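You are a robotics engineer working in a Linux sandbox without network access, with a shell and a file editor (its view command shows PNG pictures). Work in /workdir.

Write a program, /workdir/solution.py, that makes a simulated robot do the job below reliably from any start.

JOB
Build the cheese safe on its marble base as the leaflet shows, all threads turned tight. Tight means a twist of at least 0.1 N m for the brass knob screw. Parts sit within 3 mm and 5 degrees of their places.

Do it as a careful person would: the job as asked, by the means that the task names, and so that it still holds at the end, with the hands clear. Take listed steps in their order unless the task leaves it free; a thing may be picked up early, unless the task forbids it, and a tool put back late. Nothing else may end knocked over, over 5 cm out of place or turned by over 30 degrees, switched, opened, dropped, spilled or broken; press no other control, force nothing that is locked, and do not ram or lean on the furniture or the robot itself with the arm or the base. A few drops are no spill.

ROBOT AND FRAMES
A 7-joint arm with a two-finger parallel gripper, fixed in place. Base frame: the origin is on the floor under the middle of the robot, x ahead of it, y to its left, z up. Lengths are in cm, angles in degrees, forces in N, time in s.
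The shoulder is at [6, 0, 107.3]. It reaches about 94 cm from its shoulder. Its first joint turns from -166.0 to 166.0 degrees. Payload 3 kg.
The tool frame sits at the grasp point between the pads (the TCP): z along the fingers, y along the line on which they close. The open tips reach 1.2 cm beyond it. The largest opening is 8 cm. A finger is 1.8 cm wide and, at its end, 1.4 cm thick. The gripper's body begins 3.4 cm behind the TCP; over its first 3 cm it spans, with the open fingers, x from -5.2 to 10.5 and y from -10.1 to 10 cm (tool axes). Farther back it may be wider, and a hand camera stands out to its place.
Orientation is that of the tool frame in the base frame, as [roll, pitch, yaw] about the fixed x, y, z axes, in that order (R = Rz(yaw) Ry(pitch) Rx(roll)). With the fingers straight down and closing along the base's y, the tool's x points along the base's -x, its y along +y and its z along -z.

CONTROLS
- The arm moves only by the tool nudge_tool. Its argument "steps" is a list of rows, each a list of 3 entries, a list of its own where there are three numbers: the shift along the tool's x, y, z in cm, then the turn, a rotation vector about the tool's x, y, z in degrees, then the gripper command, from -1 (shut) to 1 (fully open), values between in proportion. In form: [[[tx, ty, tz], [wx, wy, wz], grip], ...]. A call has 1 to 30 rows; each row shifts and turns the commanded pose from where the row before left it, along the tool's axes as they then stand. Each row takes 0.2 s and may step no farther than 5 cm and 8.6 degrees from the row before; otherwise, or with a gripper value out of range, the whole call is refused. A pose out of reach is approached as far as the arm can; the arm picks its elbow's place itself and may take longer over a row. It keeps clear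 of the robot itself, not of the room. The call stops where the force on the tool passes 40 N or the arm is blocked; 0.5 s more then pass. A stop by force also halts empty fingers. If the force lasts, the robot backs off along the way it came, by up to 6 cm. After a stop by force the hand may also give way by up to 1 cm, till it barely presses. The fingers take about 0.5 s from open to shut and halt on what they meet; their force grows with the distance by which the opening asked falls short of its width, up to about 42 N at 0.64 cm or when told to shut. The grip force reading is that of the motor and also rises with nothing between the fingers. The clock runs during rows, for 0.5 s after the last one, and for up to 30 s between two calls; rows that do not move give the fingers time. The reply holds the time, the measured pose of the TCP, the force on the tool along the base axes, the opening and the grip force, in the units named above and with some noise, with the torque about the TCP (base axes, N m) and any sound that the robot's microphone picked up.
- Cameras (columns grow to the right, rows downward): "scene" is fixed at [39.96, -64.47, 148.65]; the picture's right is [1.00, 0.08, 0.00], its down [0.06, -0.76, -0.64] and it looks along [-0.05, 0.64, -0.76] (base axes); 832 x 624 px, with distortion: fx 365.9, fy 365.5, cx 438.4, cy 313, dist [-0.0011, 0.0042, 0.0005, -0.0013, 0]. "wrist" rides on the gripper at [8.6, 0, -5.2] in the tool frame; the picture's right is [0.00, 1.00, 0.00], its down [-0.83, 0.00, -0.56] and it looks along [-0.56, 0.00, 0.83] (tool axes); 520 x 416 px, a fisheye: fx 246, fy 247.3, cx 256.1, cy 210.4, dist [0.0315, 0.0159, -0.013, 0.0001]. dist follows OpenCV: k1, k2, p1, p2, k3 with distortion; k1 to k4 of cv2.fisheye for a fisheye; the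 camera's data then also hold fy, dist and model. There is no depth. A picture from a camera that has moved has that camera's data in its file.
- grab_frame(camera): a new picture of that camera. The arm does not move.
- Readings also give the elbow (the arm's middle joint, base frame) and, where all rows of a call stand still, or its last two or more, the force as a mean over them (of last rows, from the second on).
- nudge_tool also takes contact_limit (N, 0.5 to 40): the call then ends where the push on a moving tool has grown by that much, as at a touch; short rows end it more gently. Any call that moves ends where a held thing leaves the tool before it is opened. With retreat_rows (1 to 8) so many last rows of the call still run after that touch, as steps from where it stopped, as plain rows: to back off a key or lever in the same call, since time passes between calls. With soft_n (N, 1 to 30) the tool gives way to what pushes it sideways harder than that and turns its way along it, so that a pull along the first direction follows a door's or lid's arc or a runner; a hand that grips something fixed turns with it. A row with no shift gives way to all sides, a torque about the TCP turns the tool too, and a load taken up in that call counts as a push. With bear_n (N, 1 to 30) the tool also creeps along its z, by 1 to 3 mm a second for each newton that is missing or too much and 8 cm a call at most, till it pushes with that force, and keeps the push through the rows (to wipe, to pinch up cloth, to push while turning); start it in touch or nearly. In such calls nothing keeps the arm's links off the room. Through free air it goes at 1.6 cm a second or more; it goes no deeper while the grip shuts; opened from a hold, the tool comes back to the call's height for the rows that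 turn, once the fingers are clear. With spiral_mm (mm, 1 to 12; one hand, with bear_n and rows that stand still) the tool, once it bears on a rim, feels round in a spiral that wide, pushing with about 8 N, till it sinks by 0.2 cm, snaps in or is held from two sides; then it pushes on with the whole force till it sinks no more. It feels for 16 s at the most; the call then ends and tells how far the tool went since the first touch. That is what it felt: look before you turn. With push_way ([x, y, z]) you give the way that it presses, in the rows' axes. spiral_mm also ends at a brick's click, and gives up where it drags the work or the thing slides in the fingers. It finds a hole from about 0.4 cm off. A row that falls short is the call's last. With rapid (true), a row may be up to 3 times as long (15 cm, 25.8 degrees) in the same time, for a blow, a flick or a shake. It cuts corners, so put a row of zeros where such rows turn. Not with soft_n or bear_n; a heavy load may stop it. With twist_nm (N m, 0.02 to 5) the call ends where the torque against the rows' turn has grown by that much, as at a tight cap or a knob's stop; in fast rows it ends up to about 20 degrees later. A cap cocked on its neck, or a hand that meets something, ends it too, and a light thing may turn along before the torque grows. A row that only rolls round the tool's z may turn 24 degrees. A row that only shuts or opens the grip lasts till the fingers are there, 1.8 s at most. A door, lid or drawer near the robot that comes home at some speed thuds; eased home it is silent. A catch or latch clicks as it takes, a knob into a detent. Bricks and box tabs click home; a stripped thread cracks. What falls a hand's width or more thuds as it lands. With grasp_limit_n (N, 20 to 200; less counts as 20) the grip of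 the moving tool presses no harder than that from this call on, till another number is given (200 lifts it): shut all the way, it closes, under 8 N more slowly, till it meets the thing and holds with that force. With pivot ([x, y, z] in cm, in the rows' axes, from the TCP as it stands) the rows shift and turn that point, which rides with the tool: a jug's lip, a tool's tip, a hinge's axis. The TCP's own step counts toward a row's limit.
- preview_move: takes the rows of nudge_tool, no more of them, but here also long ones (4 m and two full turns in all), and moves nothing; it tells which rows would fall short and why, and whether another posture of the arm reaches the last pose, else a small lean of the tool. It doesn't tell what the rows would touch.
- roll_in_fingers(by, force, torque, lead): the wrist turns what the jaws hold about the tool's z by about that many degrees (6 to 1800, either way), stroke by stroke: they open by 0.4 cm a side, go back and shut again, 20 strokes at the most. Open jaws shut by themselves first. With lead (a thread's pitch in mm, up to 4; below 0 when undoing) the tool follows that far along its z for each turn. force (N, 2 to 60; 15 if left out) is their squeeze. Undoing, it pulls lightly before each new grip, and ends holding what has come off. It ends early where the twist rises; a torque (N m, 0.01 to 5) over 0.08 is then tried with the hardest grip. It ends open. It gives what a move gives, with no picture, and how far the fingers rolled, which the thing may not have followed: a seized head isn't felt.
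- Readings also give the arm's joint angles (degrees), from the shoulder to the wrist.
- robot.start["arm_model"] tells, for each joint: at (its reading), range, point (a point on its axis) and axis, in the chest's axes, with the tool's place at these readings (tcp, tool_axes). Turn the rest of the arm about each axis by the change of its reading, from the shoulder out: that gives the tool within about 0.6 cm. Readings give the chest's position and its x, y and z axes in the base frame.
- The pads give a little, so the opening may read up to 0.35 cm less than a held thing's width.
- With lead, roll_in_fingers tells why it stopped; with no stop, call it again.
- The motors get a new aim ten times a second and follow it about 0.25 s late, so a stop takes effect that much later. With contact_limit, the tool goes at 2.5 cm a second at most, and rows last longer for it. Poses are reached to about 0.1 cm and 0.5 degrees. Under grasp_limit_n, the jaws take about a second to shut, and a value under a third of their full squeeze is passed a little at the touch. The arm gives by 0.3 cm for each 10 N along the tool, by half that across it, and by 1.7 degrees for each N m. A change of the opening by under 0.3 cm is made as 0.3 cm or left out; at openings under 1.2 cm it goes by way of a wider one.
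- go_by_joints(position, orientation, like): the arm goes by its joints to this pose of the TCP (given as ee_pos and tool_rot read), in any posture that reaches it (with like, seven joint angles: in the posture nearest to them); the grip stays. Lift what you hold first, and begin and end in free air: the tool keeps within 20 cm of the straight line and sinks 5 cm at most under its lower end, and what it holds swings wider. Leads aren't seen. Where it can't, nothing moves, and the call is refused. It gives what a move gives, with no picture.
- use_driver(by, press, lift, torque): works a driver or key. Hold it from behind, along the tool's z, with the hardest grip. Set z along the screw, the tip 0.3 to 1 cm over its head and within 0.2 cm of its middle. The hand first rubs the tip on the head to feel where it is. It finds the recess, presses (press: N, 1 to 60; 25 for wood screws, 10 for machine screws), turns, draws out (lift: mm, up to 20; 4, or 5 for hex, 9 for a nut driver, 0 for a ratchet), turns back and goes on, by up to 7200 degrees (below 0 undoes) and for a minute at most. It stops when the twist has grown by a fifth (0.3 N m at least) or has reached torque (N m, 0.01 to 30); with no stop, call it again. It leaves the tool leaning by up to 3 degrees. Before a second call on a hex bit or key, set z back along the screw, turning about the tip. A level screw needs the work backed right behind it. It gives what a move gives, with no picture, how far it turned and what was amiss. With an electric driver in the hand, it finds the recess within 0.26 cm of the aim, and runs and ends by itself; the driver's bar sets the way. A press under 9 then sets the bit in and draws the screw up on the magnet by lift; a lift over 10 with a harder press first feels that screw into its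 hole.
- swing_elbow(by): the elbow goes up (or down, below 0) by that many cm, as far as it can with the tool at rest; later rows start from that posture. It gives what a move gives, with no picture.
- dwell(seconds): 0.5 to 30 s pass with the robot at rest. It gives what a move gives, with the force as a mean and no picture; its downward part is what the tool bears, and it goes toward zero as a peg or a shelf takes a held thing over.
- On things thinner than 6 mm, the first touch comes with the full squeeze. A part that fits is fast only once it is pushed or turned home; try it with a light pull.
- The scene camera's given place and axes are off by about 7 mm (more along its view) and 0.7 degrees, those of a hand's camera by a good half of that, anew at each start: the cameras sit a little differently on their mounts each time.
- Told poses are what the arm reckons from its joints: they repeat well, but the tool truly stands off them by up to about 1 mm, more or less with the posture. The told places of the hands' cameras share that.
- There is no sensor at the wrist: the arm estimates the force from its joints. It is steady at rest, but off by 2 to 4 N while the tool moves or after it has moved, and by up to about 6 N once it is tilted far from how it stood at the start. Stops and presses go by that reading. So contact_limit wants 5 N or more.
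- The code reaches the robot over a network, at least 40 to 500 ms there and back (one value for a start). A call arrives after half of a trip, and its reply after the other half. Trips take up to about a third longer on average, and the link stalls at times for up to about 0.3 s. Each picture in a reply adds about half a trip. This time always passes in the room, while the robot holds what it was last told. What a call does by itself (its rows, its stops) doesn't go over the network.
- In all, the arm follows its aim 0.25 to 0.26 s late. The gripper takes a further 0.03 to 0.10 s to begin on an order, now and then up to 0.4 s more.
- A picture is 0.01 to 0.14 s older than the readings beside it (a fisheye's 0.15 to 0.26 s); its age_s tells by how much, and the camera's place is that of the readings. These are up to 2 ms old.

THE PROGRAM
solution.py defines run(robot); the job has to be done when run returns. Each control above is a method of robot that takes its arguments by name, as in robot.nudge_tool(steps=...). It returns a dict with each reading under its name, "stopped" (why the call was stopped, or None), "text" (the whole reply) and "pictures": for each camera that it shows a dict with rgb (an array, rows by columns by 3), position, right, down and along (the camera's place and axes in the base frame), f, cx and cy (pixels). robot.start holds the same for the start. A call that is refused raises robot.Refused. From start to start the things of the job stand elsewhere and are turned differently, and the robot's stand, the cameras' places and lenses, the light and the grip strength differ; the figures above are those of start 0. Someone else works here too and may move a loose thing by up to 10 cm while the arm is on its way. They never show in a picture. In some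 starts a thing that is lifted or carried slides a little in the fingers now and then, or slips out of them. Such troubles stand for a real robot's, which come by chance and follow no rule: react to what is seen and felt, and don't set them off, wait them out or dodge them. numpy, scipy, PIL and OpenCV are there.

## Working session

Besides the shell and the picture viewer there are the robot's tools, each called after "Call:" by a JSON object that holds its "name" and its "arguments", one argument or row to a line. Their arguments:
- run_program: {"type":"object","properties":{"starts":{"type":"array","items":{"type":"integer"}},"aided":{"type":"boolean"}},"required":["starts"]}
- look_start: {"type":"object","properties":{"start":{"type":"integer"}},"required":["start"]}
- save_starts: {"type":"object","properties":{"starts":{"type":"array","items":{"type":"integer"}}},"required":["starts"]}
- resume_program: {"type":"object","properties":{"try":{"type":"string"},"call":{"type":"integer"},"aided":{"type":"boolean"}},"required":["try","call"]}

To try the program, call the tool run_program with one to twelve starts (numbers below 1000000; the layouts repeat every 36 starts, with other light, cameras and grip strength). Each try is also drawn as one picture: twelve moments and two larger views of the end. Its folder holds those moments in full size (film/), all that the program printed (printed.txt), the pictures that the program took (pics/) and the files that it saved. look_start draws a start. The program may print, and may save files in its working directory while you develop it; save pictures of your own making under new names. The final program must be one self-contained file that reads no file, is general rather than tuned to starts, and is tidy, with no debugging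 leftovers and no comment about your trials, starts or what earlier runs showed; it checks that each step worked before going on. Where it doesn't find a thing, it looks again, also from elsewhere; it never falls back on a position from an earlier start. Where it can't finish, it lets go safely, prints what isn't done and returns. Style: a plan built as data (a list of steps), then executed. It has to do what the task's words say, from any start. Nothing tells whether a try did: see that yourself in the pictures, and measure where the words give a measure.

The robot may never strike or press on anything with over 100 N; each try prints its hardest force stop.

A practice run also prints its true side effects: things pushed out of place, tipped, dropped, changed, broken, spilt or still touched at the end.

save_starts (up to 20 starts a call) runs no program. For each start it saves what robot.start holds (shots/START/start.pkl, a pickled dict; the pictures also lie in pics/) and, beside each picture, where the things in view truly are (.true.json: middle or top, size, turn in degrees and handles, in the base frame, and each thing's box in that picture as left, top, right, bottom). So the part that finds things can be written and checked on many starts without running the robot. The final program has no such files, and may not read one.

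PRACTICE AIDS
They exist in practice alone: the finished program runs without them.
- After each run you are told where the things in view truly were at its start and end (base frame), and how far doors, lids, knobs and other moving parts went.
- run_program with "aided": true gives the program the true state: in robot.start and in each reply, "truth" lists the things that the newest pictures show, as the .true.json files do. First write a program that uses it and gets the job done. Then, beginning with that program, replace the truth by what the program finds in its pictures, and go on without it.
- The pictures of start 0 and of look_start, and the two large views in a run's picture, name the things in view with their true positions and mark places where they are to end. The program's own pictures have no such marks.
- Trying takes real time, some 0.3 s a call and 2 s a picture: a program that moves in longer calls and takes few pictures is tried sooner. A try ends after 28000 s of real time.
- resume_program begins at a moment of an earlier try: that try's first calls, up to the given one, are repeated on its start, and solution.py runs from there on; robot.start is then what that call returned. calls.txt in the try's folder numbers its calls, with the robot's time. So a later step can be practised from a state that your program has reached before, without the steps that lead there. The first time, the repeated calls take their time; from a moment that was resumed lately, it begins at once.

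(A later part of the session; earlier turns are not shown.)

```bash
cd /workdir && cat src/a_geometry.py src/b_shapes.py src/c_parts.py
```

```text
"""Builds the cheese safe on its marble base.

Parts are found in the wrist camera's pictures and measured by fitting their edges. The camera's
mount is calibrated on the base first. Lengths are in cm, angles in degrees, forces in N.
"""
import cv2
import numpy as np
from scipy.spatial.transform import Rotation

# ---------------------------------------------------------------------------------- geometry

X, Y, Z = np.eye(3)


def turn(vector):
    """The rotation matrix of a rotation vector."""
    return Rotation.from_rotvec(np.asarray(vector, float), degrees=True).as_matrix()


def turn_of(matrix):
    """The rotation vector of a rotation matrix."""
    return Rotation.from_matrix(matrix).as_rotvec(degrees=True)


def unit(v):
    v = np.asarray(v, float)
    return v / (np.linalg.norm(v, axis=-1, keepdims=True) + 1e-12)


def norm(v):
    return float(np.linalg.norm(v))


def wrap(angle, period=360.0):
    return (angle + period / 2) % period - period / 2


def heading(v):
    return float(np.degrees(np.arctan2(v[1], v[0])))


def toward(angle):
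    return turn(angle * Z) @ X


def angle_between(a, b):
    return float(np.degrees(np.arctan2(norm(np.cross(a, b)), np.dot(a, b))))


def swing(a, b):
    """The smallest rotation that takes direction a to direction b."""
    return turn(unit(np.cross(a, b)) * angle_between(a, b))


class Pose:
    """A place and an orientation."""

    def __init__(self, p=(0, 0, 0), R=None):
        self.p = np.array(p, float)
        self.R = np.eye(3) if R is None else np.array(R, float)

    @staticmethod
    def upright(p, yaw=0.0):
        return Pose(p, turn(yaw * Z))

    def __matmul__(self, other):
        return Pose(self.p + self.R @ other.p, self.R @ other.R)

    def __call__(self, points):
        return np.asarray(points, float) @ self.R.T + self.p

    def inverse(self):
        return Pose(-self.R.T @ self.p, self.R.T)

    def shifted(self, by):
        return Pose(self.p + by, self.R)

    def raised(self, by):
        return self.shifted(by * Z)

    def varied(self, x):
        """Shifted by x[:3] and turned by x[3:], both in its own axes."""
        return self @ Pose(x[:3], turn(x[3:6]))

    def gap(self, other):
        """The distance and the angle to another pose."""
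        return norm(self.p - other.p), norm(turn_of(self.R.T @ other.R))

    @property
    def yaw(self):
        return heading(self.R[:, 0])

    @property
    def lean(self):
        return angle_between(self.R[:, 2], Z)


# ------------------------------------------------------------------------------------ shapes

# What tells an edge's inside from its outside, as weights on the picture's red, green and blue.
ANY, DARK, GREEN, WHITE, BLUE = np.array([[0, 0, 0], [-0.58, -0.58, -0.58], [-1.6, 1.6, 0],
                                          [-0.2, 0.2, 1.0], [-1.0, -0.2, 1.2]])


class Shape:
    """A part as points on its edges and as convex solids that hide what lies behind them."""

    def __init__(self):
        self.rows = np.zeros((0, 12))   # point, tangent, inward direction, contrast
        self.walls = []                 # round walls: their outlines depend on the viewpoint
        self.solids = []                # each as (plane normals, plane offsets)
        self.cloud = np.zeros((0, 3))   # points all over its surface, for keeping clear of it

    def add(self, points, tangents, inward, contrast):
        columns = np.broadcast_arrays(points, tangents, inward, contrast)
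        self.rows = np.vstack([self.rows, np.hstack(columns)])
        return self

    def line(self, a, b, step, inward=Z, contrast=ANY):
        a, b = np.array(a, float), np.array(b, float)
        n = max(1, round(norm(b - a) / step))
        share = (np.arange(n)[:, None] + 1.0) / (n + 1)
        return self.add(a + share * (b - a), unit(b - a), inward, contrast)

    def outline(self, corners, z, step, contrast=ANY):
        """A level polygon, given anticlockwise."""
        points = np.array([(x, y, z) for x, y in corners])
        for a, b in zip(points, np.roll(points, -1, 0)):
            self.line(a, b, step, np.cross(Z, unit(b - a)), contrast)
        return self

    def ring(self, radius, z, count, contrast=ANY, centre=(0, 0)):
        angles = 2 * np.pi * (np.arange(count) + 0.5) / count
        out = np.c_[np.cos(angles), np.sin(angles), np.zeros(count)]
        return self.add(radius * out + (*centre, z), np.cross(Z, out), -out, contrast)

    def block(self, low, high):
        self.solids.append((np.vstack([np.eye(3), -np.eye(3)]), np.r_[high, -np.array(low)]))
        ticks = [np.linspace(a, b, min(int((b - a) / 1.5) + 2, 14)) for a, b in zip(low, high)]
        grid = np.stack(np.meshgrid(*ticks), -1).reshape(-1, 3)
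        self.cloud = np.vstack([self.cloud, grid[((grid == low) | (grid == high)).any(1)]])
        return self

    def drum(self, radius, low, high):
        normals = np.array([toward(a) for a in range(0, 360, 18)] + [Z, -Z])
        self.solids.append((normals, np.r_[np.full(20, radius * 0.985), high, -low]))
        rim = radius * normals[:20:1 if radius > 2 else 2]
        self.cloud = np.vstack([self.cloud] + [rim + z * Z for z in np.linspace(
            low, high, int((high - low) / 1.5) + 2)])
        return self

    def include(self, other, pose):
        """Takes in another shape; its round walls count only where they share this one's axis."""
        rows = other.rows
        self.add(pose(rows[:, :3]), rows[:, 3:6] @ pose.R.T, rows[:, 6:9] @ pose.R.T, rows[:, 9:])
        if norm(pose.p[:2]) < 0.2 and pose.lean < 3:
            self.walls += [(z + pose.p[2], *rest) for z, *rest in other.walls]
        self.solids += [(n @ pose.R.T, d + n @ pose.R.T @ pose.p) for n, d in other.solids]
        self.cloud = np.vstack([self.cloud, pose(other.cloud)])
        return self

    def wall(self, profile, step, contrast=ANY):
        """The outline of a round wall through the (height, radius) pairs of the profile."""
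        heights, radii = np.array(profile, float).T
        z = np.arange(heights[0] + step / 2, heights[-1], step)
        radius = np.interp(z, heights, radii)
        slope = (np.interp(z + 0.02, heights, radii) - np.interp(z - 0.02, heights, radii)) / 0.04
        self.walls.append((z, radius, slope, contrast))
        return self

    def prism(self, corners, low, high, step, contrast=ANY, upright_step=None):
        self.outline(corners, high, step, contrast)
        self.outline(corners, low, step, contrast)
        for x, y in corners:
            self.line((x, y, low), (x, y, high), upright_step or step, -unit([x, y, 0]))
        return self

    def edges(self, eye):
        """The edge rows as seen from a point in the shape's own frame."""
        rows = [self.rows]
        distance, facing = max(np.hypot(eye[0], eye[1]), 1e-6), unit(eye * (1, 1, 0))
        for z, radius, slope, contrast in self.walls:
            cos = (radius + slope * (eye[2] - z)) / distance
            keep = np.abs(cos) < 0.9
            cos, sin = cos[keep, None], np.sqrt(1 - cos[keep, None] ** 2)
            for side in (1, -1):
                out = cos * facing + side * sin * np.cross(Z, facing)
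                rows.append(np.hstack([out * radius[keep, None] + z[keep, None] * Z,
                                       unit(Z + slope[keep, None] * out), -out,
                                       np.broadcast_to(contrast, out.shape)]))
        return np.vstack(rows)

    def hides(self, eye, points, margin):
        """Which points lie behind the solids, grown by the margin; all in the shape's frame."""
        hidden = np.zeros(len(points), bool)
        for normals, offsets in self.solids:
            room = offsets + margin - normals @ eye
            rate = (points - eye) @ normals.T
            at = room / np.where(np.abs(rate) < 1e-9, 1e-9, rate)
            enters = np.where(rate < -1e-9, at, 0).max(1)
            leaves = np.where(rate >= -1e-9, at, 1).min(1)
            hidden |= enters < np.minimum(leaves, 1)
        return hidden


def rectangle(length, width, x=0.0, y=0.0):
    return [(x + i * length / 2, y + j * width / 2) for i, j in ((1, 1), (-1, 1), (-1, -1), (1, -1))]


# ------------------------------------------------------------------------------------- parts
# Each part's frame has its origin at the middle of its foot.

SLAB, ROD_TOP, SOCKET, SOCKET_FLOOR = 2.2, 16.15, 7.0, 0.8
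SLEEVE_HIGH, SHELF_HIGH, POST_HIGH, PANEL_HIGH = 4.2, 2.2, 12.0, 9.9
ROOF_PLATE, ROOF_HIGH, KNOB_HIGH, SCREW_HIGH, BLOCK_HIGH = 1.2, 2.8, 2.0, 1.7, 4.5
PANEL_LONG, BAR = 12.9, 1.4
RACK_HIGH, SEAT, LEAFLET_SLOPE = 2.6, 0.8, 63.0
CORNERS, PITS = rectangle(2 * SOCKET, 2 * SOCKET), rectangle(6, 6)
SLOTS = [(0, y) for y in (-6, -2, 2, 6)]


def base_shape():
    shape = Shape().outline(rectangle(18.38, 18.38), SLAB, 0.6, WHITE)
    for x, y in CORNERS:
        shape.outline(rectangle(2.26, 2.26, x, y), SLAB, 0.3, DARK)
    shape.wall([(SLAB + 2, 0.67), (ROD_TOP - 0.3, 0.67)], 0.5)
    return shape.block((-9.2, -9.2, 0), (9.2, 9.2, SLAB)).drum(0.68, SLAB, ROD_TOP)


def sleeve_shape():
    shape = Shape().ring(0.74, SLEEVE_HIGH - 0.1, 24, DARK).ring(1.2, SLEEVE_HIGH, 24)
    shape.ring(1.2, 0, 24).wall([(0, 1.2), (SLEEVE_HIGH, 1.2)], 0.3)
    return shape.drum(1.2, 0, SLEEVE_HIGH - 0.1)


def shelf_shape():
    shape = Shape().ring(5.4, 0.6, 60).ring(1.4, SHELF_HIGH, 24).ring(0.73, SHELF_HIGH, 20, DARK)
    return shape.drum(5.4, 0, 0.6).drum(1.4, 0.6, SHELF_HIGH)


def post_shape():
    """Its grooves face along x and y."""
    a, g, d = 1.1, 0.36, 0.5
    section = [(a, a), (g, a), (g, d), (-g, d), (-g, a), (-a, a), (-a, -a), (a, -a),
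               (a, -g), (d, -g), (d, g), (a, g)]
    shape = Shape().outline(section, POST_HIGH, 0.2).outline(section, 0, 0.25)
    for x, y in section:
        if max(abs(x), abs(y)) == a:
            shape.line((x, y, 0), (x, y, POST_HIGH), 0.7, -unit([x, y, 0]))
    for low, high in (((-a, -a), (d, d)), ((-a, -a), (a, -g)), ((-a, -a), (-g, a)), ((g, g), (a, a))):
        shape.block((*low, 0), (*high, POST_HIGH))
    return shape


def panel_shape():
    """It is long along x and thin along y."""
    shape, a, t = Shape(), PANEL_LONG / 2, 0.3
    for y in (t, -t):
        for inset, sign in ((0, 1), (BAR, -1)):
            corners = np.array([(x, y, z + PANEL_HIGH / 2) for x, z in
                                rectangle(PANEL_LONG - 2 * inset, PANEL_HIGH - 2 * inset)])
            for p, q in zip(corners, np.roll(corners, -1, 0)):
                shape.line(p, q, 0.45, sign * np.cross(-Y, unit(q - p)))
    for x in (a, -a):
        for z in (0, PANEL_HIGH):
            shape.line((x, -t, z), (x, t, z), 0.2, -unit([x, 0, 0]))
    for (x0, z0), (x1, z1) in (((-a, 0), (a, BAR)), ((-a, PANEL_HIGH - BAR), (a, PANEL_HIGH)),
                               ((-a, 0), (BAR - a, PANEL_HIGH)), ((a - BAR, 0), (a, PANEL_HIGH))):
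        shape.block((x0, -t, z0), (x1, t, z1))
    return shape


def roof_shape():
    shape = Shape().outline(rectangle(18, 18), ROOF_PLATE, 0.6)
    shape.ring(2.2, ROOF_HIGH, 32).ring(0.75, ROOF_HIGH, 24, DARK)
    return shape.block((-9, -9, 0), (9, 9, ROOF_PLATE)).drum(2.2, ROOF_PLATE, ROOF_HIGH)


def knob_shape():
    shape = Shape().ring(0.3, KNOB_HIGH, 16, DARK).ring(1.7, KNOB_HIGH - 0.3, 36, WHITE)
    shape.wall([(0, 1.7), (KNOB_HIGH - 0.3, 1.7)], 0.3, WHITE)
    return shape.drum(1.7, 0, KNOB_HIGH - 0.3).drum(1.4, 0, KNOB_HIGH)


def screw_shape():
    shape = Shape().ring(0.5, SCREW_HIGH - 0.1, 20)
    return shape.drum(0.5, SCREW_HIGH - 0.4, SCREW_HIGH - 0.1)


def holder_shape(length, width, height):
    shape = Shape().outline(rectangle(length, width), height, 0.4)
    return shape.block((-length / 2, -width / 2, 0), (length / 2, width / 2, height))


def driver_shape():
    """Its origin is its tip, and its handle has flats toward x and y."""
    shape = Shape().wall([(12.9, 1.22), (13.5, 1.33), (14.5, 1.52), (16, 1.62), (19.3, 1.62)], 0.3)
    shape.wall([(11.1, 1.27), (11.6, 1.27), (12.5, 1.17)], 0.3, BLUE)
    for z, half in ((10.65, 1.11), (12.93, 1.22), (19.06, 1.62)):
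        for angle in range(0, 360, 90):
            out, side = toward(angle), toward(angle + 90)
            shape.line(half * (out - 0.4 * side) + z * Z, half * (out + 0.4 * side) + z * Z, 0.15, -out)
    shape.drum(0.27, 0, 10.6).drum(1.1, 10.65, 14).drum(1.45, 14.5, 20.5)
    return shape.drum(1.6, 16, 19.6)


def leaflet_shape():
    """Its origin is the middle of its lower edge, and it leans back along y."""
    up = turn(LEAFLET_SLOPE * X) @ Y
    shape = Shape().line(-21 * X, 21 * X, 1.0, up, WHITE)
    for x in (-21, 21):
        shape.line(x * X, x * X + 29.7 * up, 1.0, -np.sign(x) * X, WHITE)
    shape.cloud = np.array([x * X + s * up for x in np.linspace(-21, 21, 29) for s in np.linspace(0, 29.7, 21)])
    return shape


SHAPES = {"leaflet": leaflet_shape(), "base": base_shape(), "sleeve": sleeve_shape(), "shelf": shelf_shape(),
          "post": post_shape(), "panel": panel_shape(), "roof": roof_shape(), "knob": knob_shape(),
          "screw": screw_shape(), "stand": holder_shape(11, 11, 2.2),
          "rack": holder_shape(15, 16, 2.6), "block": holder_shape(6, 11, BLOCK_HIGH),
          "driver": driver_shape()}
```

```bash
cd /workdir && cat src/d_vision.py src/e_search.py
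```

```text
# ------------------------------------------------------------------------------------ vision

def hand_shape(opening):
    """The fingers and the palm in the tool's frame, as far as they block the wrist camera."""
    hand, inner = Shape().block((-30, -30, -30), (2.6, 30, -3.3)), opening / 2
    for side in (1, -1):
        for half, near, far, low, high in ((1.0, 0.0, 1.5, -1.2, 1.25), (1.15, 0.5, 2.4, -2.2, -0.3),
                                           (1.3, 0.2, 3.0, -4.0, -1.6)):
            ys = sorted((side * (inner + near), side * (inner + far)))
            hand.block((-half, ys[0], low), (half, ys[1], high))
    return hand


def told_camera(picture):
    axes = np.array([picture[name] for name in ("right", "down", "along")], float).T
    return Pose(picture["position"], Rotation.from_matrix(axes).as_matrix())


class View:
    """A wrist picture with the tool's pose and the camera's mount on the tool."""

    def __init__(self, picture, tool, opening, mount):
        self.image = picture["rgb"].astype(np.float32)
        self.smooth = cv2.GaussianBlur(self.image, (0, 0), 0.7)
        self.focal = np.array([picture["f"], picture["fy"]])
        self.centre = np.array([picture["cx"], picture["cy"]])
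        self.distortion = np.r_[1, picture["dist"]][::-1]
        self.tool, self.hand = tool, hand_shape(opening)
        self.blockers = []              # (shape, pose) of known things that may be in the way
        self.camera = tool @ mount

    def project(self, points, camera=None):
        q = (camera or self.camera).inverse()(points)
        radius = np.hypot(q[..., 0], q[..., 1]) + 1e-12
        angle = np.arctan2(radius, q[..., 2])
        scale = angle * np.polyval(self.distortion, np.minimum(angle, 1.6) ** 2) / radius
        return q[..., :2] * scale[..., None] * self.focal + self.centre

    def shows(self, points, border=5):
        """Which points lie in the picture and are not behind the hand."""
        uv = self.project(points)
        height, width = self.image.shape[:2]
        inside = (uv > border).all(-1) & (uv < (width - 1 - border, height - 1 - border)).all(-1)
        inside &= np.linalg.norm(uv - (width / 2, height / 2), axis=-1) < width / 2 - 3 - border
        to_tool = self.tool.inverse()
        return inside & ~self.hand.hides(to_tool(self.camera.p), to_tool(points), 0.12)

    def sample(self, uv, image=None):
        uv = np.asarray(uv, np.float32)
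        return cv2.remap(self.smooth if image is None else image, uv[..., 0], uv[..., 1],
                         cv2.INTER_CUBIC, borderMode=cv2.BORDER_REPLICATE)

    def sight(self, shape, pose):
        """The edges of a shape that this view should show: points, normals in the picture, contrasts."""
        eye = pose.inverse()(self.camera.p)
        rows = shape.edges(eye)
        rows = rows[~shape.hides(eye, rows[:, :3], -0.03)]
        points = pose(rows[:, :3])
        keep = self.shows(points)
        for other, place in self.blockers:
            back = place.inverse()
            keep &= ~other.hides(back(self.camera.p), back(points), 0.1)
        rows, points = rows[keep], points[keep]
        uv = self.project(points)
        along = self.project(points + 0.02 * rows[:, 3:6] @ pose.R.T) - uv
        inward = self.project(points + 0.02 * rows[:, 6:9] @ pose.R.T) - uv
        normals = unit(along)[:, ::-1] * (1, -1)
        normals *= np.where((normals * inward).sum(1) < 0, -1, 1)[:, None]
        return rows[:, :3], uv, normals, rows[:, 9:]

    def profiles(self, uv, normals, contrasts, reach):
        """How strongly an edge shows at each half pixel along each normal, from -reach to reach."""
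        offsets = np.arange(-reach - 0.5, reach + 0.75, 0.5)
        line = uv[:, None] + offsets[None, :, None] * normals[:, None]
        side = normals[:, None, ::-1] * (1, -1)
        colours = sum(self.sample(line + s * side) for s in (-1.2, 0, 1.2)) / 3
        slope = colours[:, 2:] - colours[:, :-2]
        grey = slope.mean(-1, keepdims=True)
        plain = np.sqrt(3 * grey[..., 0] ** 2 + 4 * ((slope - grey) ** 2).sum(-1))
        signed = np.maximum((slope * contrasts[:, None]).sum(-1), 0)
        return offsets[1:-1], np.where(contrasts.any(1)[:, None], signed, plain)

    def match(self, uv, normals, contrasts, reach):
        """The best edge along each normal: its offset in pixels and its strength."""
        offsets, strength = self.profiles(uv, normals, contrasts, reach + 0.5)
        left, middle, right = strength[:, :-2], strength[:, 1:-1], strength[:, 2:]
        peaks = np.where((middle >= left) & (middle > right), middle, 0)
        best = (np.sqrt(peaks) * np.exp(-0.5 * (offsets[1:-1] / reach) ** 2)).argmax(1)
        i = np.arange(len(uv))
        a, b, c = left[i, best], middle[i, best], right[i, best]
        fine = np.clip(0.5 * (a - c) / np.minimum(a - 2 * b + c, -1e-6), -0.5, 0.5)
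        return offsets[1:-1][best] + 0.5 * fine, peaks[i, best]


class Fit:
    """The outcome of an edge fit."""

    def __init__(self, x, errors, strengths):
        self.x, self.count = x, len(errors)
        self.agreeing = (np.abs(errors) < 0.8) & (strengths > 2.5)
        self.quality = float(self.agreeing.mean()) if self.count else 0.0
        self.pose = None


def fit_edges(sightings, spread, reaches, start=None):
    """Fits parameters x, whose prior is zero with the given spread, to the edges in the pictures.

    Each sighting is (view, shape, place); place(x) gives the shape's pose and the camera's.
    """
    spread = np.array(spread, float)
    free = np.flatnonzero(spread > 0)
    x = np.zeros(len(spread)) if start is None else np.array(start, float)
    errors = strengths = np.zeros(0)
    for reach in reaches:
        found = []
        for view, shape, place in sightings:
            pose, view.camera = place(x)
            points, uv, normals, contrasts = view.sight(shape, pose)
            if len(points):
                offsets, strength = view.match(uv, normals, contrasts, reach)
                found.append((view, place, points, normals, (uv * normals).sum(1) + offsets, strength))
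        if not found:
            return Fit(x, np.zeros(0), np.zeros(0))

        def residuals(x):
            parts = []
            for view, place, points, normals, aims, _ in found:
                pose, camera = place(x)
                parts.append((view.project(pose(points), camera) * normals).sum(1) - aims)
            return np.concatenate(parts)

        strengths = np.concatenate([entry[-1] for entry in found])
        errors = residuals(x)
        slopes = np.array([residuals(x + 1e-3 * np.eye(len(x))[i]) - errors for i in free]).T / 1e-3
        trust = strengths ** 2 / (strengths ** 2 + 36)
        prior, step = spread[free] ** -2, np.zeros(len(free))
        for scale in np.geomspace(reach, max(0.35, reach / 5), 6):
            weights = trust / (1 + ((errors + slopes @ step) / scale) ** 2) ** 2
            step = -np.linalg.solve(slopes.T @ (slopes * weights[:, None]) + np.diag(prior),
                                    slopes.T @ (weights * errors) + prior * x[free])
        x[free] += step
        errors = errors + slopes @ step
    return Fit(x, errors, strengths)


def fit_pose(views, shape, pose, spread, reaches=(4, 3, 2, 1.5, 1.5), pivot=(0, 0, 0)):
    """Refines a shape's pose; the spread says how far it may shift and turn about its pivot."""
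    before, after = pose @ Pose(pivot), Pose(-np.array(pivot, float))
    fit = fit_edges([(view, shape, lambda x, view=view: (before.varied(x) @ after, view.camera))
                     for view in views], spread, reaches)
    fit.pose = before.varied(fit.x) @ after
    return fit

# ------------------------------------------------------------------------------------ search

CELL = 0.25
MATERIALS = ("white", "green", "orange", "blue", "dark", "beech")


def tints(rgb):
    """Brightness, greenness and blueness on a log scale, where light adds a constant to each."""
    red, green, blue = np.moveaxis(np.log(np.maximum(rgb, 0) + 6), -1, 0)
    return np.stack([(red + green + blue) / 3, green - red, blue - green], -1)


def materials(view, table_tint):
    """How much each pixel looks like each material, judged against the table's wood."""
    light, green, blue = np.moveaxis(tints(view.smooth) - table_tint, -1, 0)

    def ramp(value, low, high):
        return np.clip((value - low) / (high - low), 0, 1)

    lit = ramp(light, -1.3, -0.8)
    return np.stack([lit * ramp(blue + green, 0.08, 0.2) * ramp(blue, 0.02, 0.1) * ramp(blue, 0.6, 0.45),
                     lit * ramp(green - 0.5 * blue, 0.14, 0.28),
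                     lit * ramp(blue + green, -0.3, -0.55),
                     ramp(blue, 0.4, 0.6) * ramp(green, 0.1, 0.25),
                     ramp(light, -0.45, -1.1),
                     ramp(light, -0.3, 0) * ramp(green, -0.015, -0.05) * ramp(blue, -0.35, -0.2)],
                    -1).astype(np.float32)


def patch(outer, inner=0.0, at=((0, 0),)):
    """Points between two outlines about each centre; an outline is a radius or a rectangle's sides."""
    ticks = np.arange(-100, 101) * CELL
    grid = np.stack(np.meshgrid(ticks, ticks), -1).reshape(-1, 2)

    def within(size):
        if np.isscalar(size):
            return np.linalg.norm(grid, axis=1) < size
        return (np.abs(grid) < np.array(size) / 2).all(1)

    return np.vstack([grid[within(outer) & ~within(inner)] + centre for centre in at])


def leaflet_looks():
    looks = [("white", 0.6, patch((40, 1.5), at=[(0, -1.5)]), -1.0)]
    for z in (2.2, 4.5, 10.7):
        y = z / np.tan(np.radians(LEAFLET_SLOPE))
        looks += [("white", z, patch((41, 1.2), at=[(0, y)]), 0.2),
                  ("white", z, patch((2, 1.2), at=[(-19.5, y), (19.5, y)]), 0.15),
                  ("white", z, patch((2, 1.2), at=[(-23, y), (23, y)]), -0.15)]
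    return looks


# For each thing: the turn after which it looks the same, the least score that counts as a find, and
# what it shows from above, as (material, height, points, weight).
LOOKS = {
    "base": (90, 0.45, [("white", SLAB, patch((17.8, 17.8), 6.5), 0.9),
                        ("white", SLAB, patch((23, 23), (20, 20)), -0.9),
                        ("dark", SLAB, patch((1.6, 1.6), at=CORNERS), 0.3)]),
    "roof": (90, 0.5, [("green", ROOF_PLATE, patch((17.5, 17.5)), 1.0),
                       ("green", ROOF_PLATE, patch((22, 22), (19, 19)), -0.8)]),
    "rack": (180, 0.3, [("orange", RACK_HIGH, patch((14.6, 15.6)), 0.7),
                        ("orange", RACK_HIGH, patch((19, 20), (16.5, 17.5)), -0.5),
                        ("green", SEAT + PANEL_HIGH, patch((12.5, 0.6), at=SLOTS), 0.6)]),
    "block": (360, 0.6, [("orange", BLOCK_HIGH, patch((5.6, 10.6)), 0.8),
                         ("orange", BLOCK_HIGH, patch((9, 14), (7, 12)), -0.5),
                         ("blue", 20.0, patch(1.3, at=[(0, 3.2)]), 0.7)]),
    "stand": (90, 0.3, [("orange", SLAB, patch((10.6, 10.6)), 0.8),
                        ("orange", SLAB, patch((15, 15), (12.5, 12.5)), -0.8),
                        ("beech", SEAT + POST_HIGH, patch((1.8, 1.8), at=PITS), 0.3)]),
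    "shelf": (36, 0.4, [("beech", 0.6, patch(5.2, 2), 0.5), ("beech", 0.6, patch(7, 5.8), -0.5),
                        ("dark", 0.6, patch(0.3, at=[3.6 * toward(a)[:2] for a in range(0, 360, 36)]), 0.5),
                        ("dark", 0.6, patch(5.2, 2), -0.8), ("dark", SHELF_HIGH, patch(0.6), 0.4)]),
    "leaflet": (360, 0.45, leaflet_looks()),
    "knob": (0, 0.4, [("white", KNOB_HIGH, patch(1.5, 0.5), 1.0), ("white", KNOB_HIGH, patch(3.8, 2.6), -1.2)]),
    "sleeve": (0, 0.3, [("dark", SLEEVE_HIGH, patch(0.6), 1.0), ("dark", SLEEVE_HIGH, patch(1.2, 0.9), -0.9),
                        ("beech", SLEEVE_HIGH, patch(1.2, 0.9), 0.3)]),
}


class Chart:
    """Several views laid over each other on level planes, to find things by what they show there."""

    def __init__(self, views, table_tint, low, high):
        self.views, self.low = views, np.array(low, float)
        self.nodes = np.stack(np.meshgrid(np.arange(low[0], high[0]), np.arange(low[1], high[1])), -1) + 0.375
        self.size = (4 * self.nodes.shape[1], 4 * self.nodes.shape[0])
        self.places = self.low + CELL * np.stack(np.meshgrid(*map(np.arange, self.size)), -1)
        self.images = [materials(view, table_tint) for view in views]
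        self.layers = {}

    def layer(self, z):
        """The materials on a level plane, as a mean over the views that favours those from above."""
        if z not in self.layers:
            points = np.dstack([self.nodes, np.full(self.nodes.shape[:2], z)])
            total, weights = 0, 2e-3
            for view, image in zip(self.views, self.images):
                steep = np.maximum(unit(view.camera.p - points)[..., 2], 0) ** 4
                shown = view.shows(points.reshape(-1, 3)).reshape(steep.shape)
                weight = cv2.resize(cv2.erode((steep * shown).astype(np.float32), None), self.size)[..., None]
                uv = cv2.resize(view.project(points).astype(np.float32), self.size)
                total = total + weight * cv2.remap(image, uv, None, cv2.INTER_LINEAR)
                weights = weights + weight
            self.layers[z] = total / weights
        return self.layers[z]

    def scores(self, looks, floor, yaw):
        total = 0
        for material, height, points, weight in looks:
            cells = np.round(points @ turn(yaw * Z)[:2, :2].T / CELL).astype(int)
            half = np.abs(cells).max()
            kernel = np.zeros((2 * half + 1,) * 2, np.float32)
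            np.add.at(kernel, (cells[:, 1] + half, cells[:, 0] + half), weight / len(cells))
            layer = np.ascontiguousarray(self.layer(floor + height)[..., MATERIALS.index(material)])
            total = total + cv2.filter2D(layer, -1, kernel, borderType=cv2.BORDER_CONSTANT)
        return total

    def candidates(self, looks, floor, yaws, allowed, count=4):
        """The best-scoring upright poses where the mask allows, as (score, pose)."""
        best, best_yaw = np.full(self.size[::-1], -9.0), np.zeros(self.size[::-1])
        for yaw in yaws:
            score = self.scores(looks, floor, yaw)
            best_yaw[score > best] = yaw
            best = np.maximum(best, score)
        best[~allowed] = -9
        found = []
        for _ in range(count):
            at = np.unravel_index(best.argmax(), best.shape)
            found.append((best[at], Pose.upright([*self.places[at], floor], best_yaw[at])))
            best[np.linalg.norm(self.places - self.places[at], axis=-1) < 3] = -9
        return found

    def covered(self, shape, pose, margin):
        """The mask of a thing's footprint."""
        mask = np.zeros(self.size[::-1], np.uint8)
        outline = cv2.convexHull(((pose(shape.cloud)[:, :2] - self.low) / CELL).astype(np.int32))
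        cv2.fillConvexPoly(mask, outline, 1)
        cv2.polylines(mask, [outline], True, 1, max(1, round(2 * margin / CELL)))
        return mask > 0


def table_tint_of(views, z):
    """The commonest tint on the table's plane within the arm's reach."""
    points = np.array([(SHOULDER + r * toward(a)) * (1, 1, 0) + z * Z
                       for r in range(56, 90, 2) for a in range(-30, 100, 2)])
    samples = np.vstack([tints(view.sample(view.project(points)[None])[0])[
        view.shows(points) & (unit(view.camera.p - points)[:, 2] > 0.7)] for view in views])
    warm = samples[samples[:, 2] < np.percentile(samples[:, 2], 70)]
    tint = np.median(warm, 0)
    for _ in range(4):
        tint = np.median(samples[(np.abs(samples - tint) < (0.4, 0.06, 0.08)).all(1)], 0)
    return tint
```

```bash
cd /workdir && cat src/f_arm.py dev/xlib.py dev/build.py dev/lib.py dev/sv.py dev/t_search.py
```

```text
# --------------------------------------------------------------------------------------- arm

SHOULDER = np.array([6.0, 0.0, 107.3])
ARM_SPAN, HAND_LONG, WRIST_OFFSET = 71.9, 20.7, 8.8
DOWN = np.diag([-1.0, 1.0, -1.0])
OPEN = 8.0
HAND_BOXES = np.array([[(-2.7, -10.4, -10), (2.7, 10.4, -3.4)],      # palm
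                       [(-5.3, -2.6, -9), (11.0, 2.6, -3.5)],        # camera and its counterpart
                       [(-5.2, -10.6, -26), (5.2, 10.6, -9.5)]])     # flange and wrist


class Trouble(Exception):
    """A step did not go as planned."""


def azimuth(p):
    return heading(p - SHOULDER)


def radius(p):
    return norm((p - SHOULDER)[:2])


def pointing(yaw, tilt=0.0):
    """Fingers down with the camera behind the given heading, then tipped toward that heading."""
    return turn(yaw * Z) @ DOWN @ turn(-tilt * Y)


def hand_yaw(R):
    return heading(-(swing(R[:, 2], -Z) @ R)[:, 0])


def wrist_of(tool):
    """Where the wrist joint sits for a pose of the tool."""
    along = tool.R[:, 2]
    back = tool.p - HAND_LONG * along
    out = back - SHOULDER
    return back - WRIST_OFFSET * unit(out - along * (out @ along))


def spare_reach(tool):
    return ARM_SPAN - norm(wrist_of(tool) - SHOULDER)


def wrist_roll(tool):
    """The hand's heading relative to the arm, unwrapped about the middle of the last joint's range."""
    return wrap(hand_yaw(tool.R) - azimuth(tool.p) - 45) + 45


def spare_roll(tool):
    return 164 - abs(wrist_roll(tool) - 45)


def within_reach(tool, spare=1.2):
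    """The pose, drawn toward the robot as far as the arm's length asks."""
    for _ in range(3):
        lack = max(0.0, spare - spare_reach(tool))
        tool = tool.shifted(-lack * toward(azimuth(tool.p)))
    return tool


def clearance(tool, opening, cloud):
    """How far the hand and the forearm stay from the points."""
    cloud = cloud[np.abs(cloud[:, :2] - tool.p[:2]).max(1) < 40]
    if not len(cloud):
        return 40.0
    local, inner = tool.inverse()(cloud), opening / 2
    fingers = [[(-half, a, low), (half, b, high)]
               for half, thick, low, high in ((0.9, 1.4, -1.2, 1.2), (1.1, 2.7, -3.4, -1.2))
               for a, b in ((inner, inner + thick), (-inner - thick, -inner))]
    least = 40.0
    for low, high in np.concatenate([HAND_BOXES, fingers]):
        beyond = np.maximum(low - local, local - high)
        gaps = np.linalg.norm(np.maximum(beyond, 0), axis=1) + np.minimum(beyond.max(1), 0)
        least = min(least, gaps.min())
    wrist = wrist_of(tool)
    to_elbow = unit(SHOULDER + 22 * Z - wrist)
    share = np.clip((cloud - wrist) @ to_elbow, 0, 25)
    return min(least, np.linalg.norm(cloud - wrist - share[:, None] * to_elbow, axis=1).min() - 9)


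def eased(length, pace, first, last):
    """Shares of a way, in steps that grow from first to pace and shrink again to last."""
    rising, falling = [], []
    while sum(rising) + sum(falling) < length or not falling:
        up, down = min(pace, first * 1.8 ** len(rising)), min(pace, last * 1.8 ** len(falling))
        if down <= up or not falling:
            falling.append(down)
        else:
            rising.append(up)
    steps = np.array(rising + falling[::-1])
    return np.cumsum(steps) / steps.sum()


def straight(start, end, pace=3.5, first=0.7, last=0.3, spin=None):
    """Poses along a straight way; spin is the change of heading where it isn't the short way round."""
    tip = turn_of(swing(start.R[:, 2], end.R[:, 2]))
    if spin is None:
        spin = wrap(hand_yaw(end.R) - hand_yaw(start.R))
    length = max(norm(end.p - start.p), (abs(spin) + norm(tip)) * pace / 7.5)
    poses = []
    for share in eased(length, pace, min(first, pace), min(last, pace)):
        along = turn(share * tip) @ start.R[:, 2]
        R = swing(-Z, along) @ pointing(hand_yaw(start.R) + share * spin)
        poses.append(Pose(start.p + share * (end.p - start.p), R))
    return poses


class Arm:
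    """The robot's controls in terms of poses."""

    def __init__(self, robot):
        self.robot = robot
        self.note(robot.start)
        self.opening = OPEN
        self.told_mount = self.mount = self.tool.inverse() @ told_camera(robot.start["pictures"]["wrist"])

    def note(self, reply, aim=None, pressing=False):
        """Takes over a reply. The aim is the commanded pose, which the arm follows in small jumps."""
        self.reply = reply
        self.tool = Pose(reply["ee_pos"],
                         Rotation.from_euler("xyz", reply["tool_rot"], degrees=True).as_matrix())
        self.width, self.stopped = reply["width"], reply["stopped"]
        self.force = np.array(reply.get("mean force", reply["wrist_force"]), float)
        if aim is None or self.stopped:
            self.aim = self.tool
        elif pressing:
            self.aim = aim
        else:
            self.aim = Pose(self.tool.p + np.clip(aim.p - self.tool.p, -0.08, 0.08),
                            turn(np.clip(turn_of(aim.R @ self.tool.R.T), -0.33, 0.33)) @ self.tool.R)
        trace(self)

    def follow(self, path, rest=3, pressing=False, **options):
        """Goes through the poses and then rests; tells whether it got to the end."""
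        poses = [self.aim] + list(path)
        poses += [poses[-1]] * rest
        for i in range(0, len(poses) - 1, 30):
            steps = [a.inverse() @ b for a, b in zip(poses[i:], poses[i + 1:i + 31])]
            rows = [[s.p.tolist(), turn_of(s.R).tolist(), self.opening / 4 - 1] for s in steps]
            self.note(self.robot.nudge_tool(steps=rows, **options), poses[-1], pressing)
            if self.stopped:
                return False
        return True

    def go(self, path):
        """A move that expects to meet nothing."""
        if not self.follow(path):
            raise Trouble(f"the arm was stopped ({self.stopped})")

    def move(self, goal, pace=3.0):
        self.go(straight(self.aim, goal, pace))

    def feel(self, goal, limit=6.0, pace=0.2):
        """A slow straight move that ends at a touch; tells whether it got to the goal."""
        return self.follow(straight(self.aim, goal, pace), pressing=True, contact_limit=limit)

    def search(self, width, force=9.0):
        """Feels round for the opening under the held part."""
        rows = [[[0, 0, 0], [0, 0, 0], self.opening / 4 - 1]] * 3
        self.note(self.robot.nudge_tool(steps=rows, bear_n=force, spiral_mm=10 * width,
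                                        push_way=(self.aim.R.T @ -Z).tolist()))

    def travel(self, goal, height):
        """Up to the height, across and down to the goal."""
        start = self.aim
        over_start, over_goal = (within_reach(pose.raised(max(0.0, height - pose.p[2])))
                                 for pose in (start, goal))
        turned = wrap(wrist_roll(start) + self.reply["joint angles"][6]) - self.reply["joint angles"][6]
        spin = wrist_roll(goal) + azimuth(goal.p) - turned - azimuth(start.p)
        path = straight(start, over_start, last=1.5) if over_start.gap(start)[0] > 0.1 else []
        path += straight(over_start, over_goal, 4.0, spin=spin)
        path += straight(over_goal, goal, first=1.5) if over_goal.gap(goal)[0] > 0.1 else []
        self.go(path)
        distance, angle = self.aim.gap(goal)
        if distance > 0.03 or angle > 0.1:
            self.move(goal)

    def grip(self, opening):
        self.opening = float(np.clip(opening, 0, OPEN))
        self.follow([], pressing=True)

    def picture(self):
        picture = self.robot.grab_frame(camera="wrist")["pictures"]["wrist"]
        self.tool = Pose(self.tool.p, told_camera(picture).R @ self.told_mount.R.T)
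        return View(picture, self.tool, self.width, self.mount)
import pickle,os
np.set_printoptions(suppress=True,precision=2,linewidth=170)
SKIP=('clock','ee_pos','tool_rot','wrist_force','torque','width','grasp_force','joint angles','elbow','chest position','chest axes','mean force')
LOG=open('trace.txt','w')
def trace(a):
    o=a.reply; print('  .',o['clock'],o['ee_pos'],o['tool_rot'],a.force,o['torque'],o['width'],o['grasp_force'],o['stopped'] or '',*[l for l in o['text'].split('\n') if l.split(':')[0] not in SKIP and not l.startswith('joints allow')],file=LOG,flush=True)
def say(*a): print(*a,file=LOG,flush=True)
NAMES={'marble base':'base','beech spacer sleeve':'sleeve','round cheese shelf':'shelf','grooved post':'post','gauze panel':'panel','green safe roof':'roof','white china knob':'knob','brass knob screw':'screw','post holder':'stand','panel holder':'rack','screwdriver holder':'block','cross screwdriver':'driver'}
VIEWS=[]
class Lab:
    def __init__(s,robot,cal=None):
        s.robot=robot
        if 'wrist' not in robot.start.get('pictures',{}): robot.start['pictures']=robot.grab_frame(camera='wrist')['pictures']
        if 'ee_pos' not in robot.start: raise SystemExit('resume at a move')
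        s.arm=Arm(robot)
        if s.arm.width<7.9: s.arm.opening=0 if robot.start['grasp_force']>10 else s.arm.width
        if cal:
            s.arm.told_mount=Pose(*cal[0]); s.arm.mount=Pose(*cal[1]); s.base=Pose(*cal[2])
    def raw(s): return s.robot.grab_frame(camera='wrist')['truth']
    def truth(s,kind):
        return [Pose.upright([*t['centre'][:2],t['foot_top_z'][0]],t['yaw']) for t in s.raw() if NAMES.get(t['name'])==kind]
    def tell(s,*kinds):
        for t in s.raw():
            if NAMES.get(t['name']) in kinds: say('   T',{k:v for k,v in t.items() if k not in('box','size')})
    def look(s,tag):
        arm=s.arm; v=arm.picture(); VIEWS.append((tag,v.image.astype(np.uint8),v.tool.p,v.tool.R,arm.width,arm.mount.p,arm.mount.R)); pickle.dump(VIEWS,open('views.pkl','wb')); say('view',len(VIEWS)-1,tag); return v
    def seen(s,kind,pose,yaw,high):
        s.arm.travel(Pose(pose.p+(high+4.5)*Z,pointing(yaw)),98)
        v=s.look(kind); f=fit_pose([v],SHAPES[kind],pose,(1,1,.05,0,0,3 if kind in('post','panel','roof') else 0)); say(kind,f.pose.p,f.pose.yaw,f.quality); return f.pose
    def cal(s):
        arm=s.arm; arm.travel(Pose([55,0,106],pointing(0)),104)
        base=s.truth('base')[0]; views=[]
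        for yaw,tilt,back,z in ((-80,0,0,98),(0,-25,-6,98),(90,0,0,98),(170,0,0,98),(0,20,12,100)):
            arm.travel(Pose(base.p*(1,1,0)+z*Z-back*toward(yaw),pointing(yaw,tilt)),98); views.append(s.look('cal'))
        base=s.truth('base')[0]
        f=fit_edges([(v,SHAPES['base'],lambda x,v=v:(base.varied([*x[6:9],0,0,x[9]]),v.tool@arm.told_mount.varied(x))) for v in views],[.5]*3+[.7]*3+[1,1,.3,2],(8,8,6,4,3,2,1.5,1.5))
        say('cal',f.x,f.quality); arm.mount=arm.told_mount.varied(f.x); s.base=base.varied([*f.x[6:9],0,0,f.x[9]])
        open('cal.txt','w').write(repr([(p.p.tolist(),p.R.tolist()) for p in (arm.told_mount,arm.mount,s.base)]))
import glob,sys
s=''.join(open(f).read() for f in sorted(glob.glob('/workdir/src/*.py')))
for f in sys.argv[1:]: s+=open(f).read()
open('/workdir/solution.py','w').write(s)
import glob,pickle,sys
for _f in sorted(glob.glob('/workdir/src/*.py')): exec(compile(open(_f).read(),_f,'exec'))
def tool_of(o): return Pose(o['ee_pos'],Rotation.from_euler('xyz',o['tool_rot'],degrees=True).as_matrix())
def save(name,ims,cols=None):
    cols=cols or len(ims); H=max(i.shape[0] for i in ims);W=max(i.shape[1] for i in ims)
    ims=[cv2.copyMakeBorder(np.clip(i,0,255).astype(np.uint8),0,H-i.shape[0],0,W-i.shape[1],0) for i in ims]
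    while len(ims)%cols: ims.append(ims[0]*0)
    cv2.imwrite('/workdir/view/'+name+'.png',np.vstack([np.hstack(ims[i:i+cols]) for i in range(0,len(ims),cols)])[:,:,::-1])
def overlay(v,items,size=500,pad=15,box=None):
    S=[v.sight(s,p) for s,p in items]; uv=np.vstack([s[1] for s in S]+[np.zeros((0,2))])
    if box is None:
        if len(uv)==0: box=(0,0,520)
        else:
            lo,hi=uv.min(0)-pad,uv.max(0)+pad; w=(hi-lo).max(); c=(lo+hi)/2; box=(c[0]-w/2,c[1]-w/2,w)
    k=size/box[2]; M=np.array([[k,0,-box[0]*k],[0,k,-box[1]*k]])
    im=np.clip(cv2.warpAffine(v.image,M,(size,size),flags=cv2.INTER_CUBIC),0,255).astype(np.uint8).copy()
    for _,u,n,c in S:
        if len(u)==0: continue
        d,st=v.match(u,n,c,1.5)
        for p,dd,s in zip(u,d,st):
            q=(M@np.r_[p,1]*16).astype(int); cv2.circle(im,tuple(int(a) for a in q),22,(0,255,255) if abs(dd)<.8 and s>2.5 else (255,0,0),-1,cv2.LINE_AA,4)
    return im
def rect(v,pose,half,res,step=None):
    g=np.arange(-half,half+1e-9,res); P=pose(g[None,:,None]*X-g[:,None,None]*Y)
    im=np.clip(v.sample(v.project(P),v.image),0,255).astype(np.uint8).copy(); n=len(g)
    if step:
        for a in np.arange(-np.floor(half/step)*step,half,step):
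            i=int(round((a+half)/res)); ov=im.copy(); cv2.line(ov,(i,0),(i,n),(255,0,0),1); cv2.line(ov,(0,i),(n,i),(255,0,0),1); w=.25 if abs(a)>1e-6 else .6; im=cv2.addWeighted(im,1-w,ov,w,0)
    return im
np.set_printoptions(suppress=True,precision=3,linewidth=150)
def S(p,s=1,sy=None): return Pose(p,np.diag([s,s if sy is None else sy,1]))
def views_of(run):
    out=[]; p=pickle.load(open('/workdir/shots/0/start.pkl','rb'))['pictures']['wrist']
    for tag,im,tp,tR,w,mp,mR in pickle.load(open(glob.glob(f'/workdir/runs/{run}*/views.pkl')[0],'rb')):
        v=View(dict(p,rgb=im),Pose(tp,tR),w,Pose(mp,mR)); v.tag=tag; out.append(v)
    return out
def label(im,t):
    im=np.clip(im,0,255).astype(np.uint8).copy(); cv2.putText(im,str(t),(4,14),0,.5,(255,0,0),1,cv2.LINE_AA); return im
exec(open('/workdir/dev/lib.py').read())
NAMES={'marble base':'base','beech spacer sleeve':'sleeve','round cheese shelf':'shelf','grooved post':'post','gauze panel':'panel','green safe roof':'roof','white china knob':'knob','brass knob screw':'screw','post holder':'stand','panel holder':'rack','screwdriver holder':'block','cross screwdriver':'driver','leaflet':'leaflet'}
STARTS=[29,11,19,10,4,7,17,1,2,3,5,6]
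def survey_of(s):
    start,out=pickle.load(open(f'/workdir/runs/020_start{s}/survey.pkl','rb'))
    mount=tool_of(start).inverse()@told_camera(start['pictures']['wrist']); V=[]; T={}
    for pic,p,rot,truth,clock in out:
        V.append(View(pic,Pose(p,told_camera(pic).R@mount.R.T),8,mount))
        for t in truth:
            if t['name'] in NAMES: T[NAMES[t['name']]]=Pose.upright([*t['centre'][:2],t['foot_top_z'][0]],t['yaw'])
    return V,T
exec(open('/workdir/dev/sv.py').read())
import time
for s in STARTS:
    V,T=survey_of(s); t0=time.time(); tint=table_tint_of(V,74); C=Chart(V,tint,(-20,-65),(105,105))
    free=np.linalg.norm(C.places-SHOULDER[:2],axis=-1); free=(free>28)&(free<108); line=''
    for kind,(period,least,looks) in LOOKS.items():
        yaws=range(0,period or 1,6 if kind!='leaflet' else 4)
        if kind=='leaflet': yaws=range(-130,10,4)
        c=C.candidates(looks,74,yaws,free,2); sc,p=c[0]
        free&=~C.covered(SHAPES[kind],p,1.0)
        if kind=='leaflet':
            f=fit_pose(V,SHAPES[kind],p,(1,1,0,3,0,3),(8,6,4,3,2)); lf=f'L {sc:.2f}/{c[1][0]:.2f} q{f.quality:.2f} rx{f.x[3]:.1f} '+(str((f.pose.inverse()@T[kind]).p[:2].round(1)) if kind in T else ''); continue
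        line+=f'{kind[:3]} {sc:.2f}/{c[1][0]:.2f} {norm(p.p-T[kind].p):.1f},{wrap(p.yaw-T[kind].yaw,period or 1):.0f}|'
    print(s,line,lf,f'{time.time()-t0:.0f}s')
    if s==3: save('a',[255*np.flipud(C.layer(74+z)[160:,:,i]) for i,z in enumerate((2.2,1.2,2.6,20.,4.2,.6)) for _ in [0]] and [np.dstack([255*np.flipud(C.layer(74+z)[260:,:,i])]*3) for i,z in enumerate((2.2,1.2,2.6,20.,4.2,.6))],3)
```

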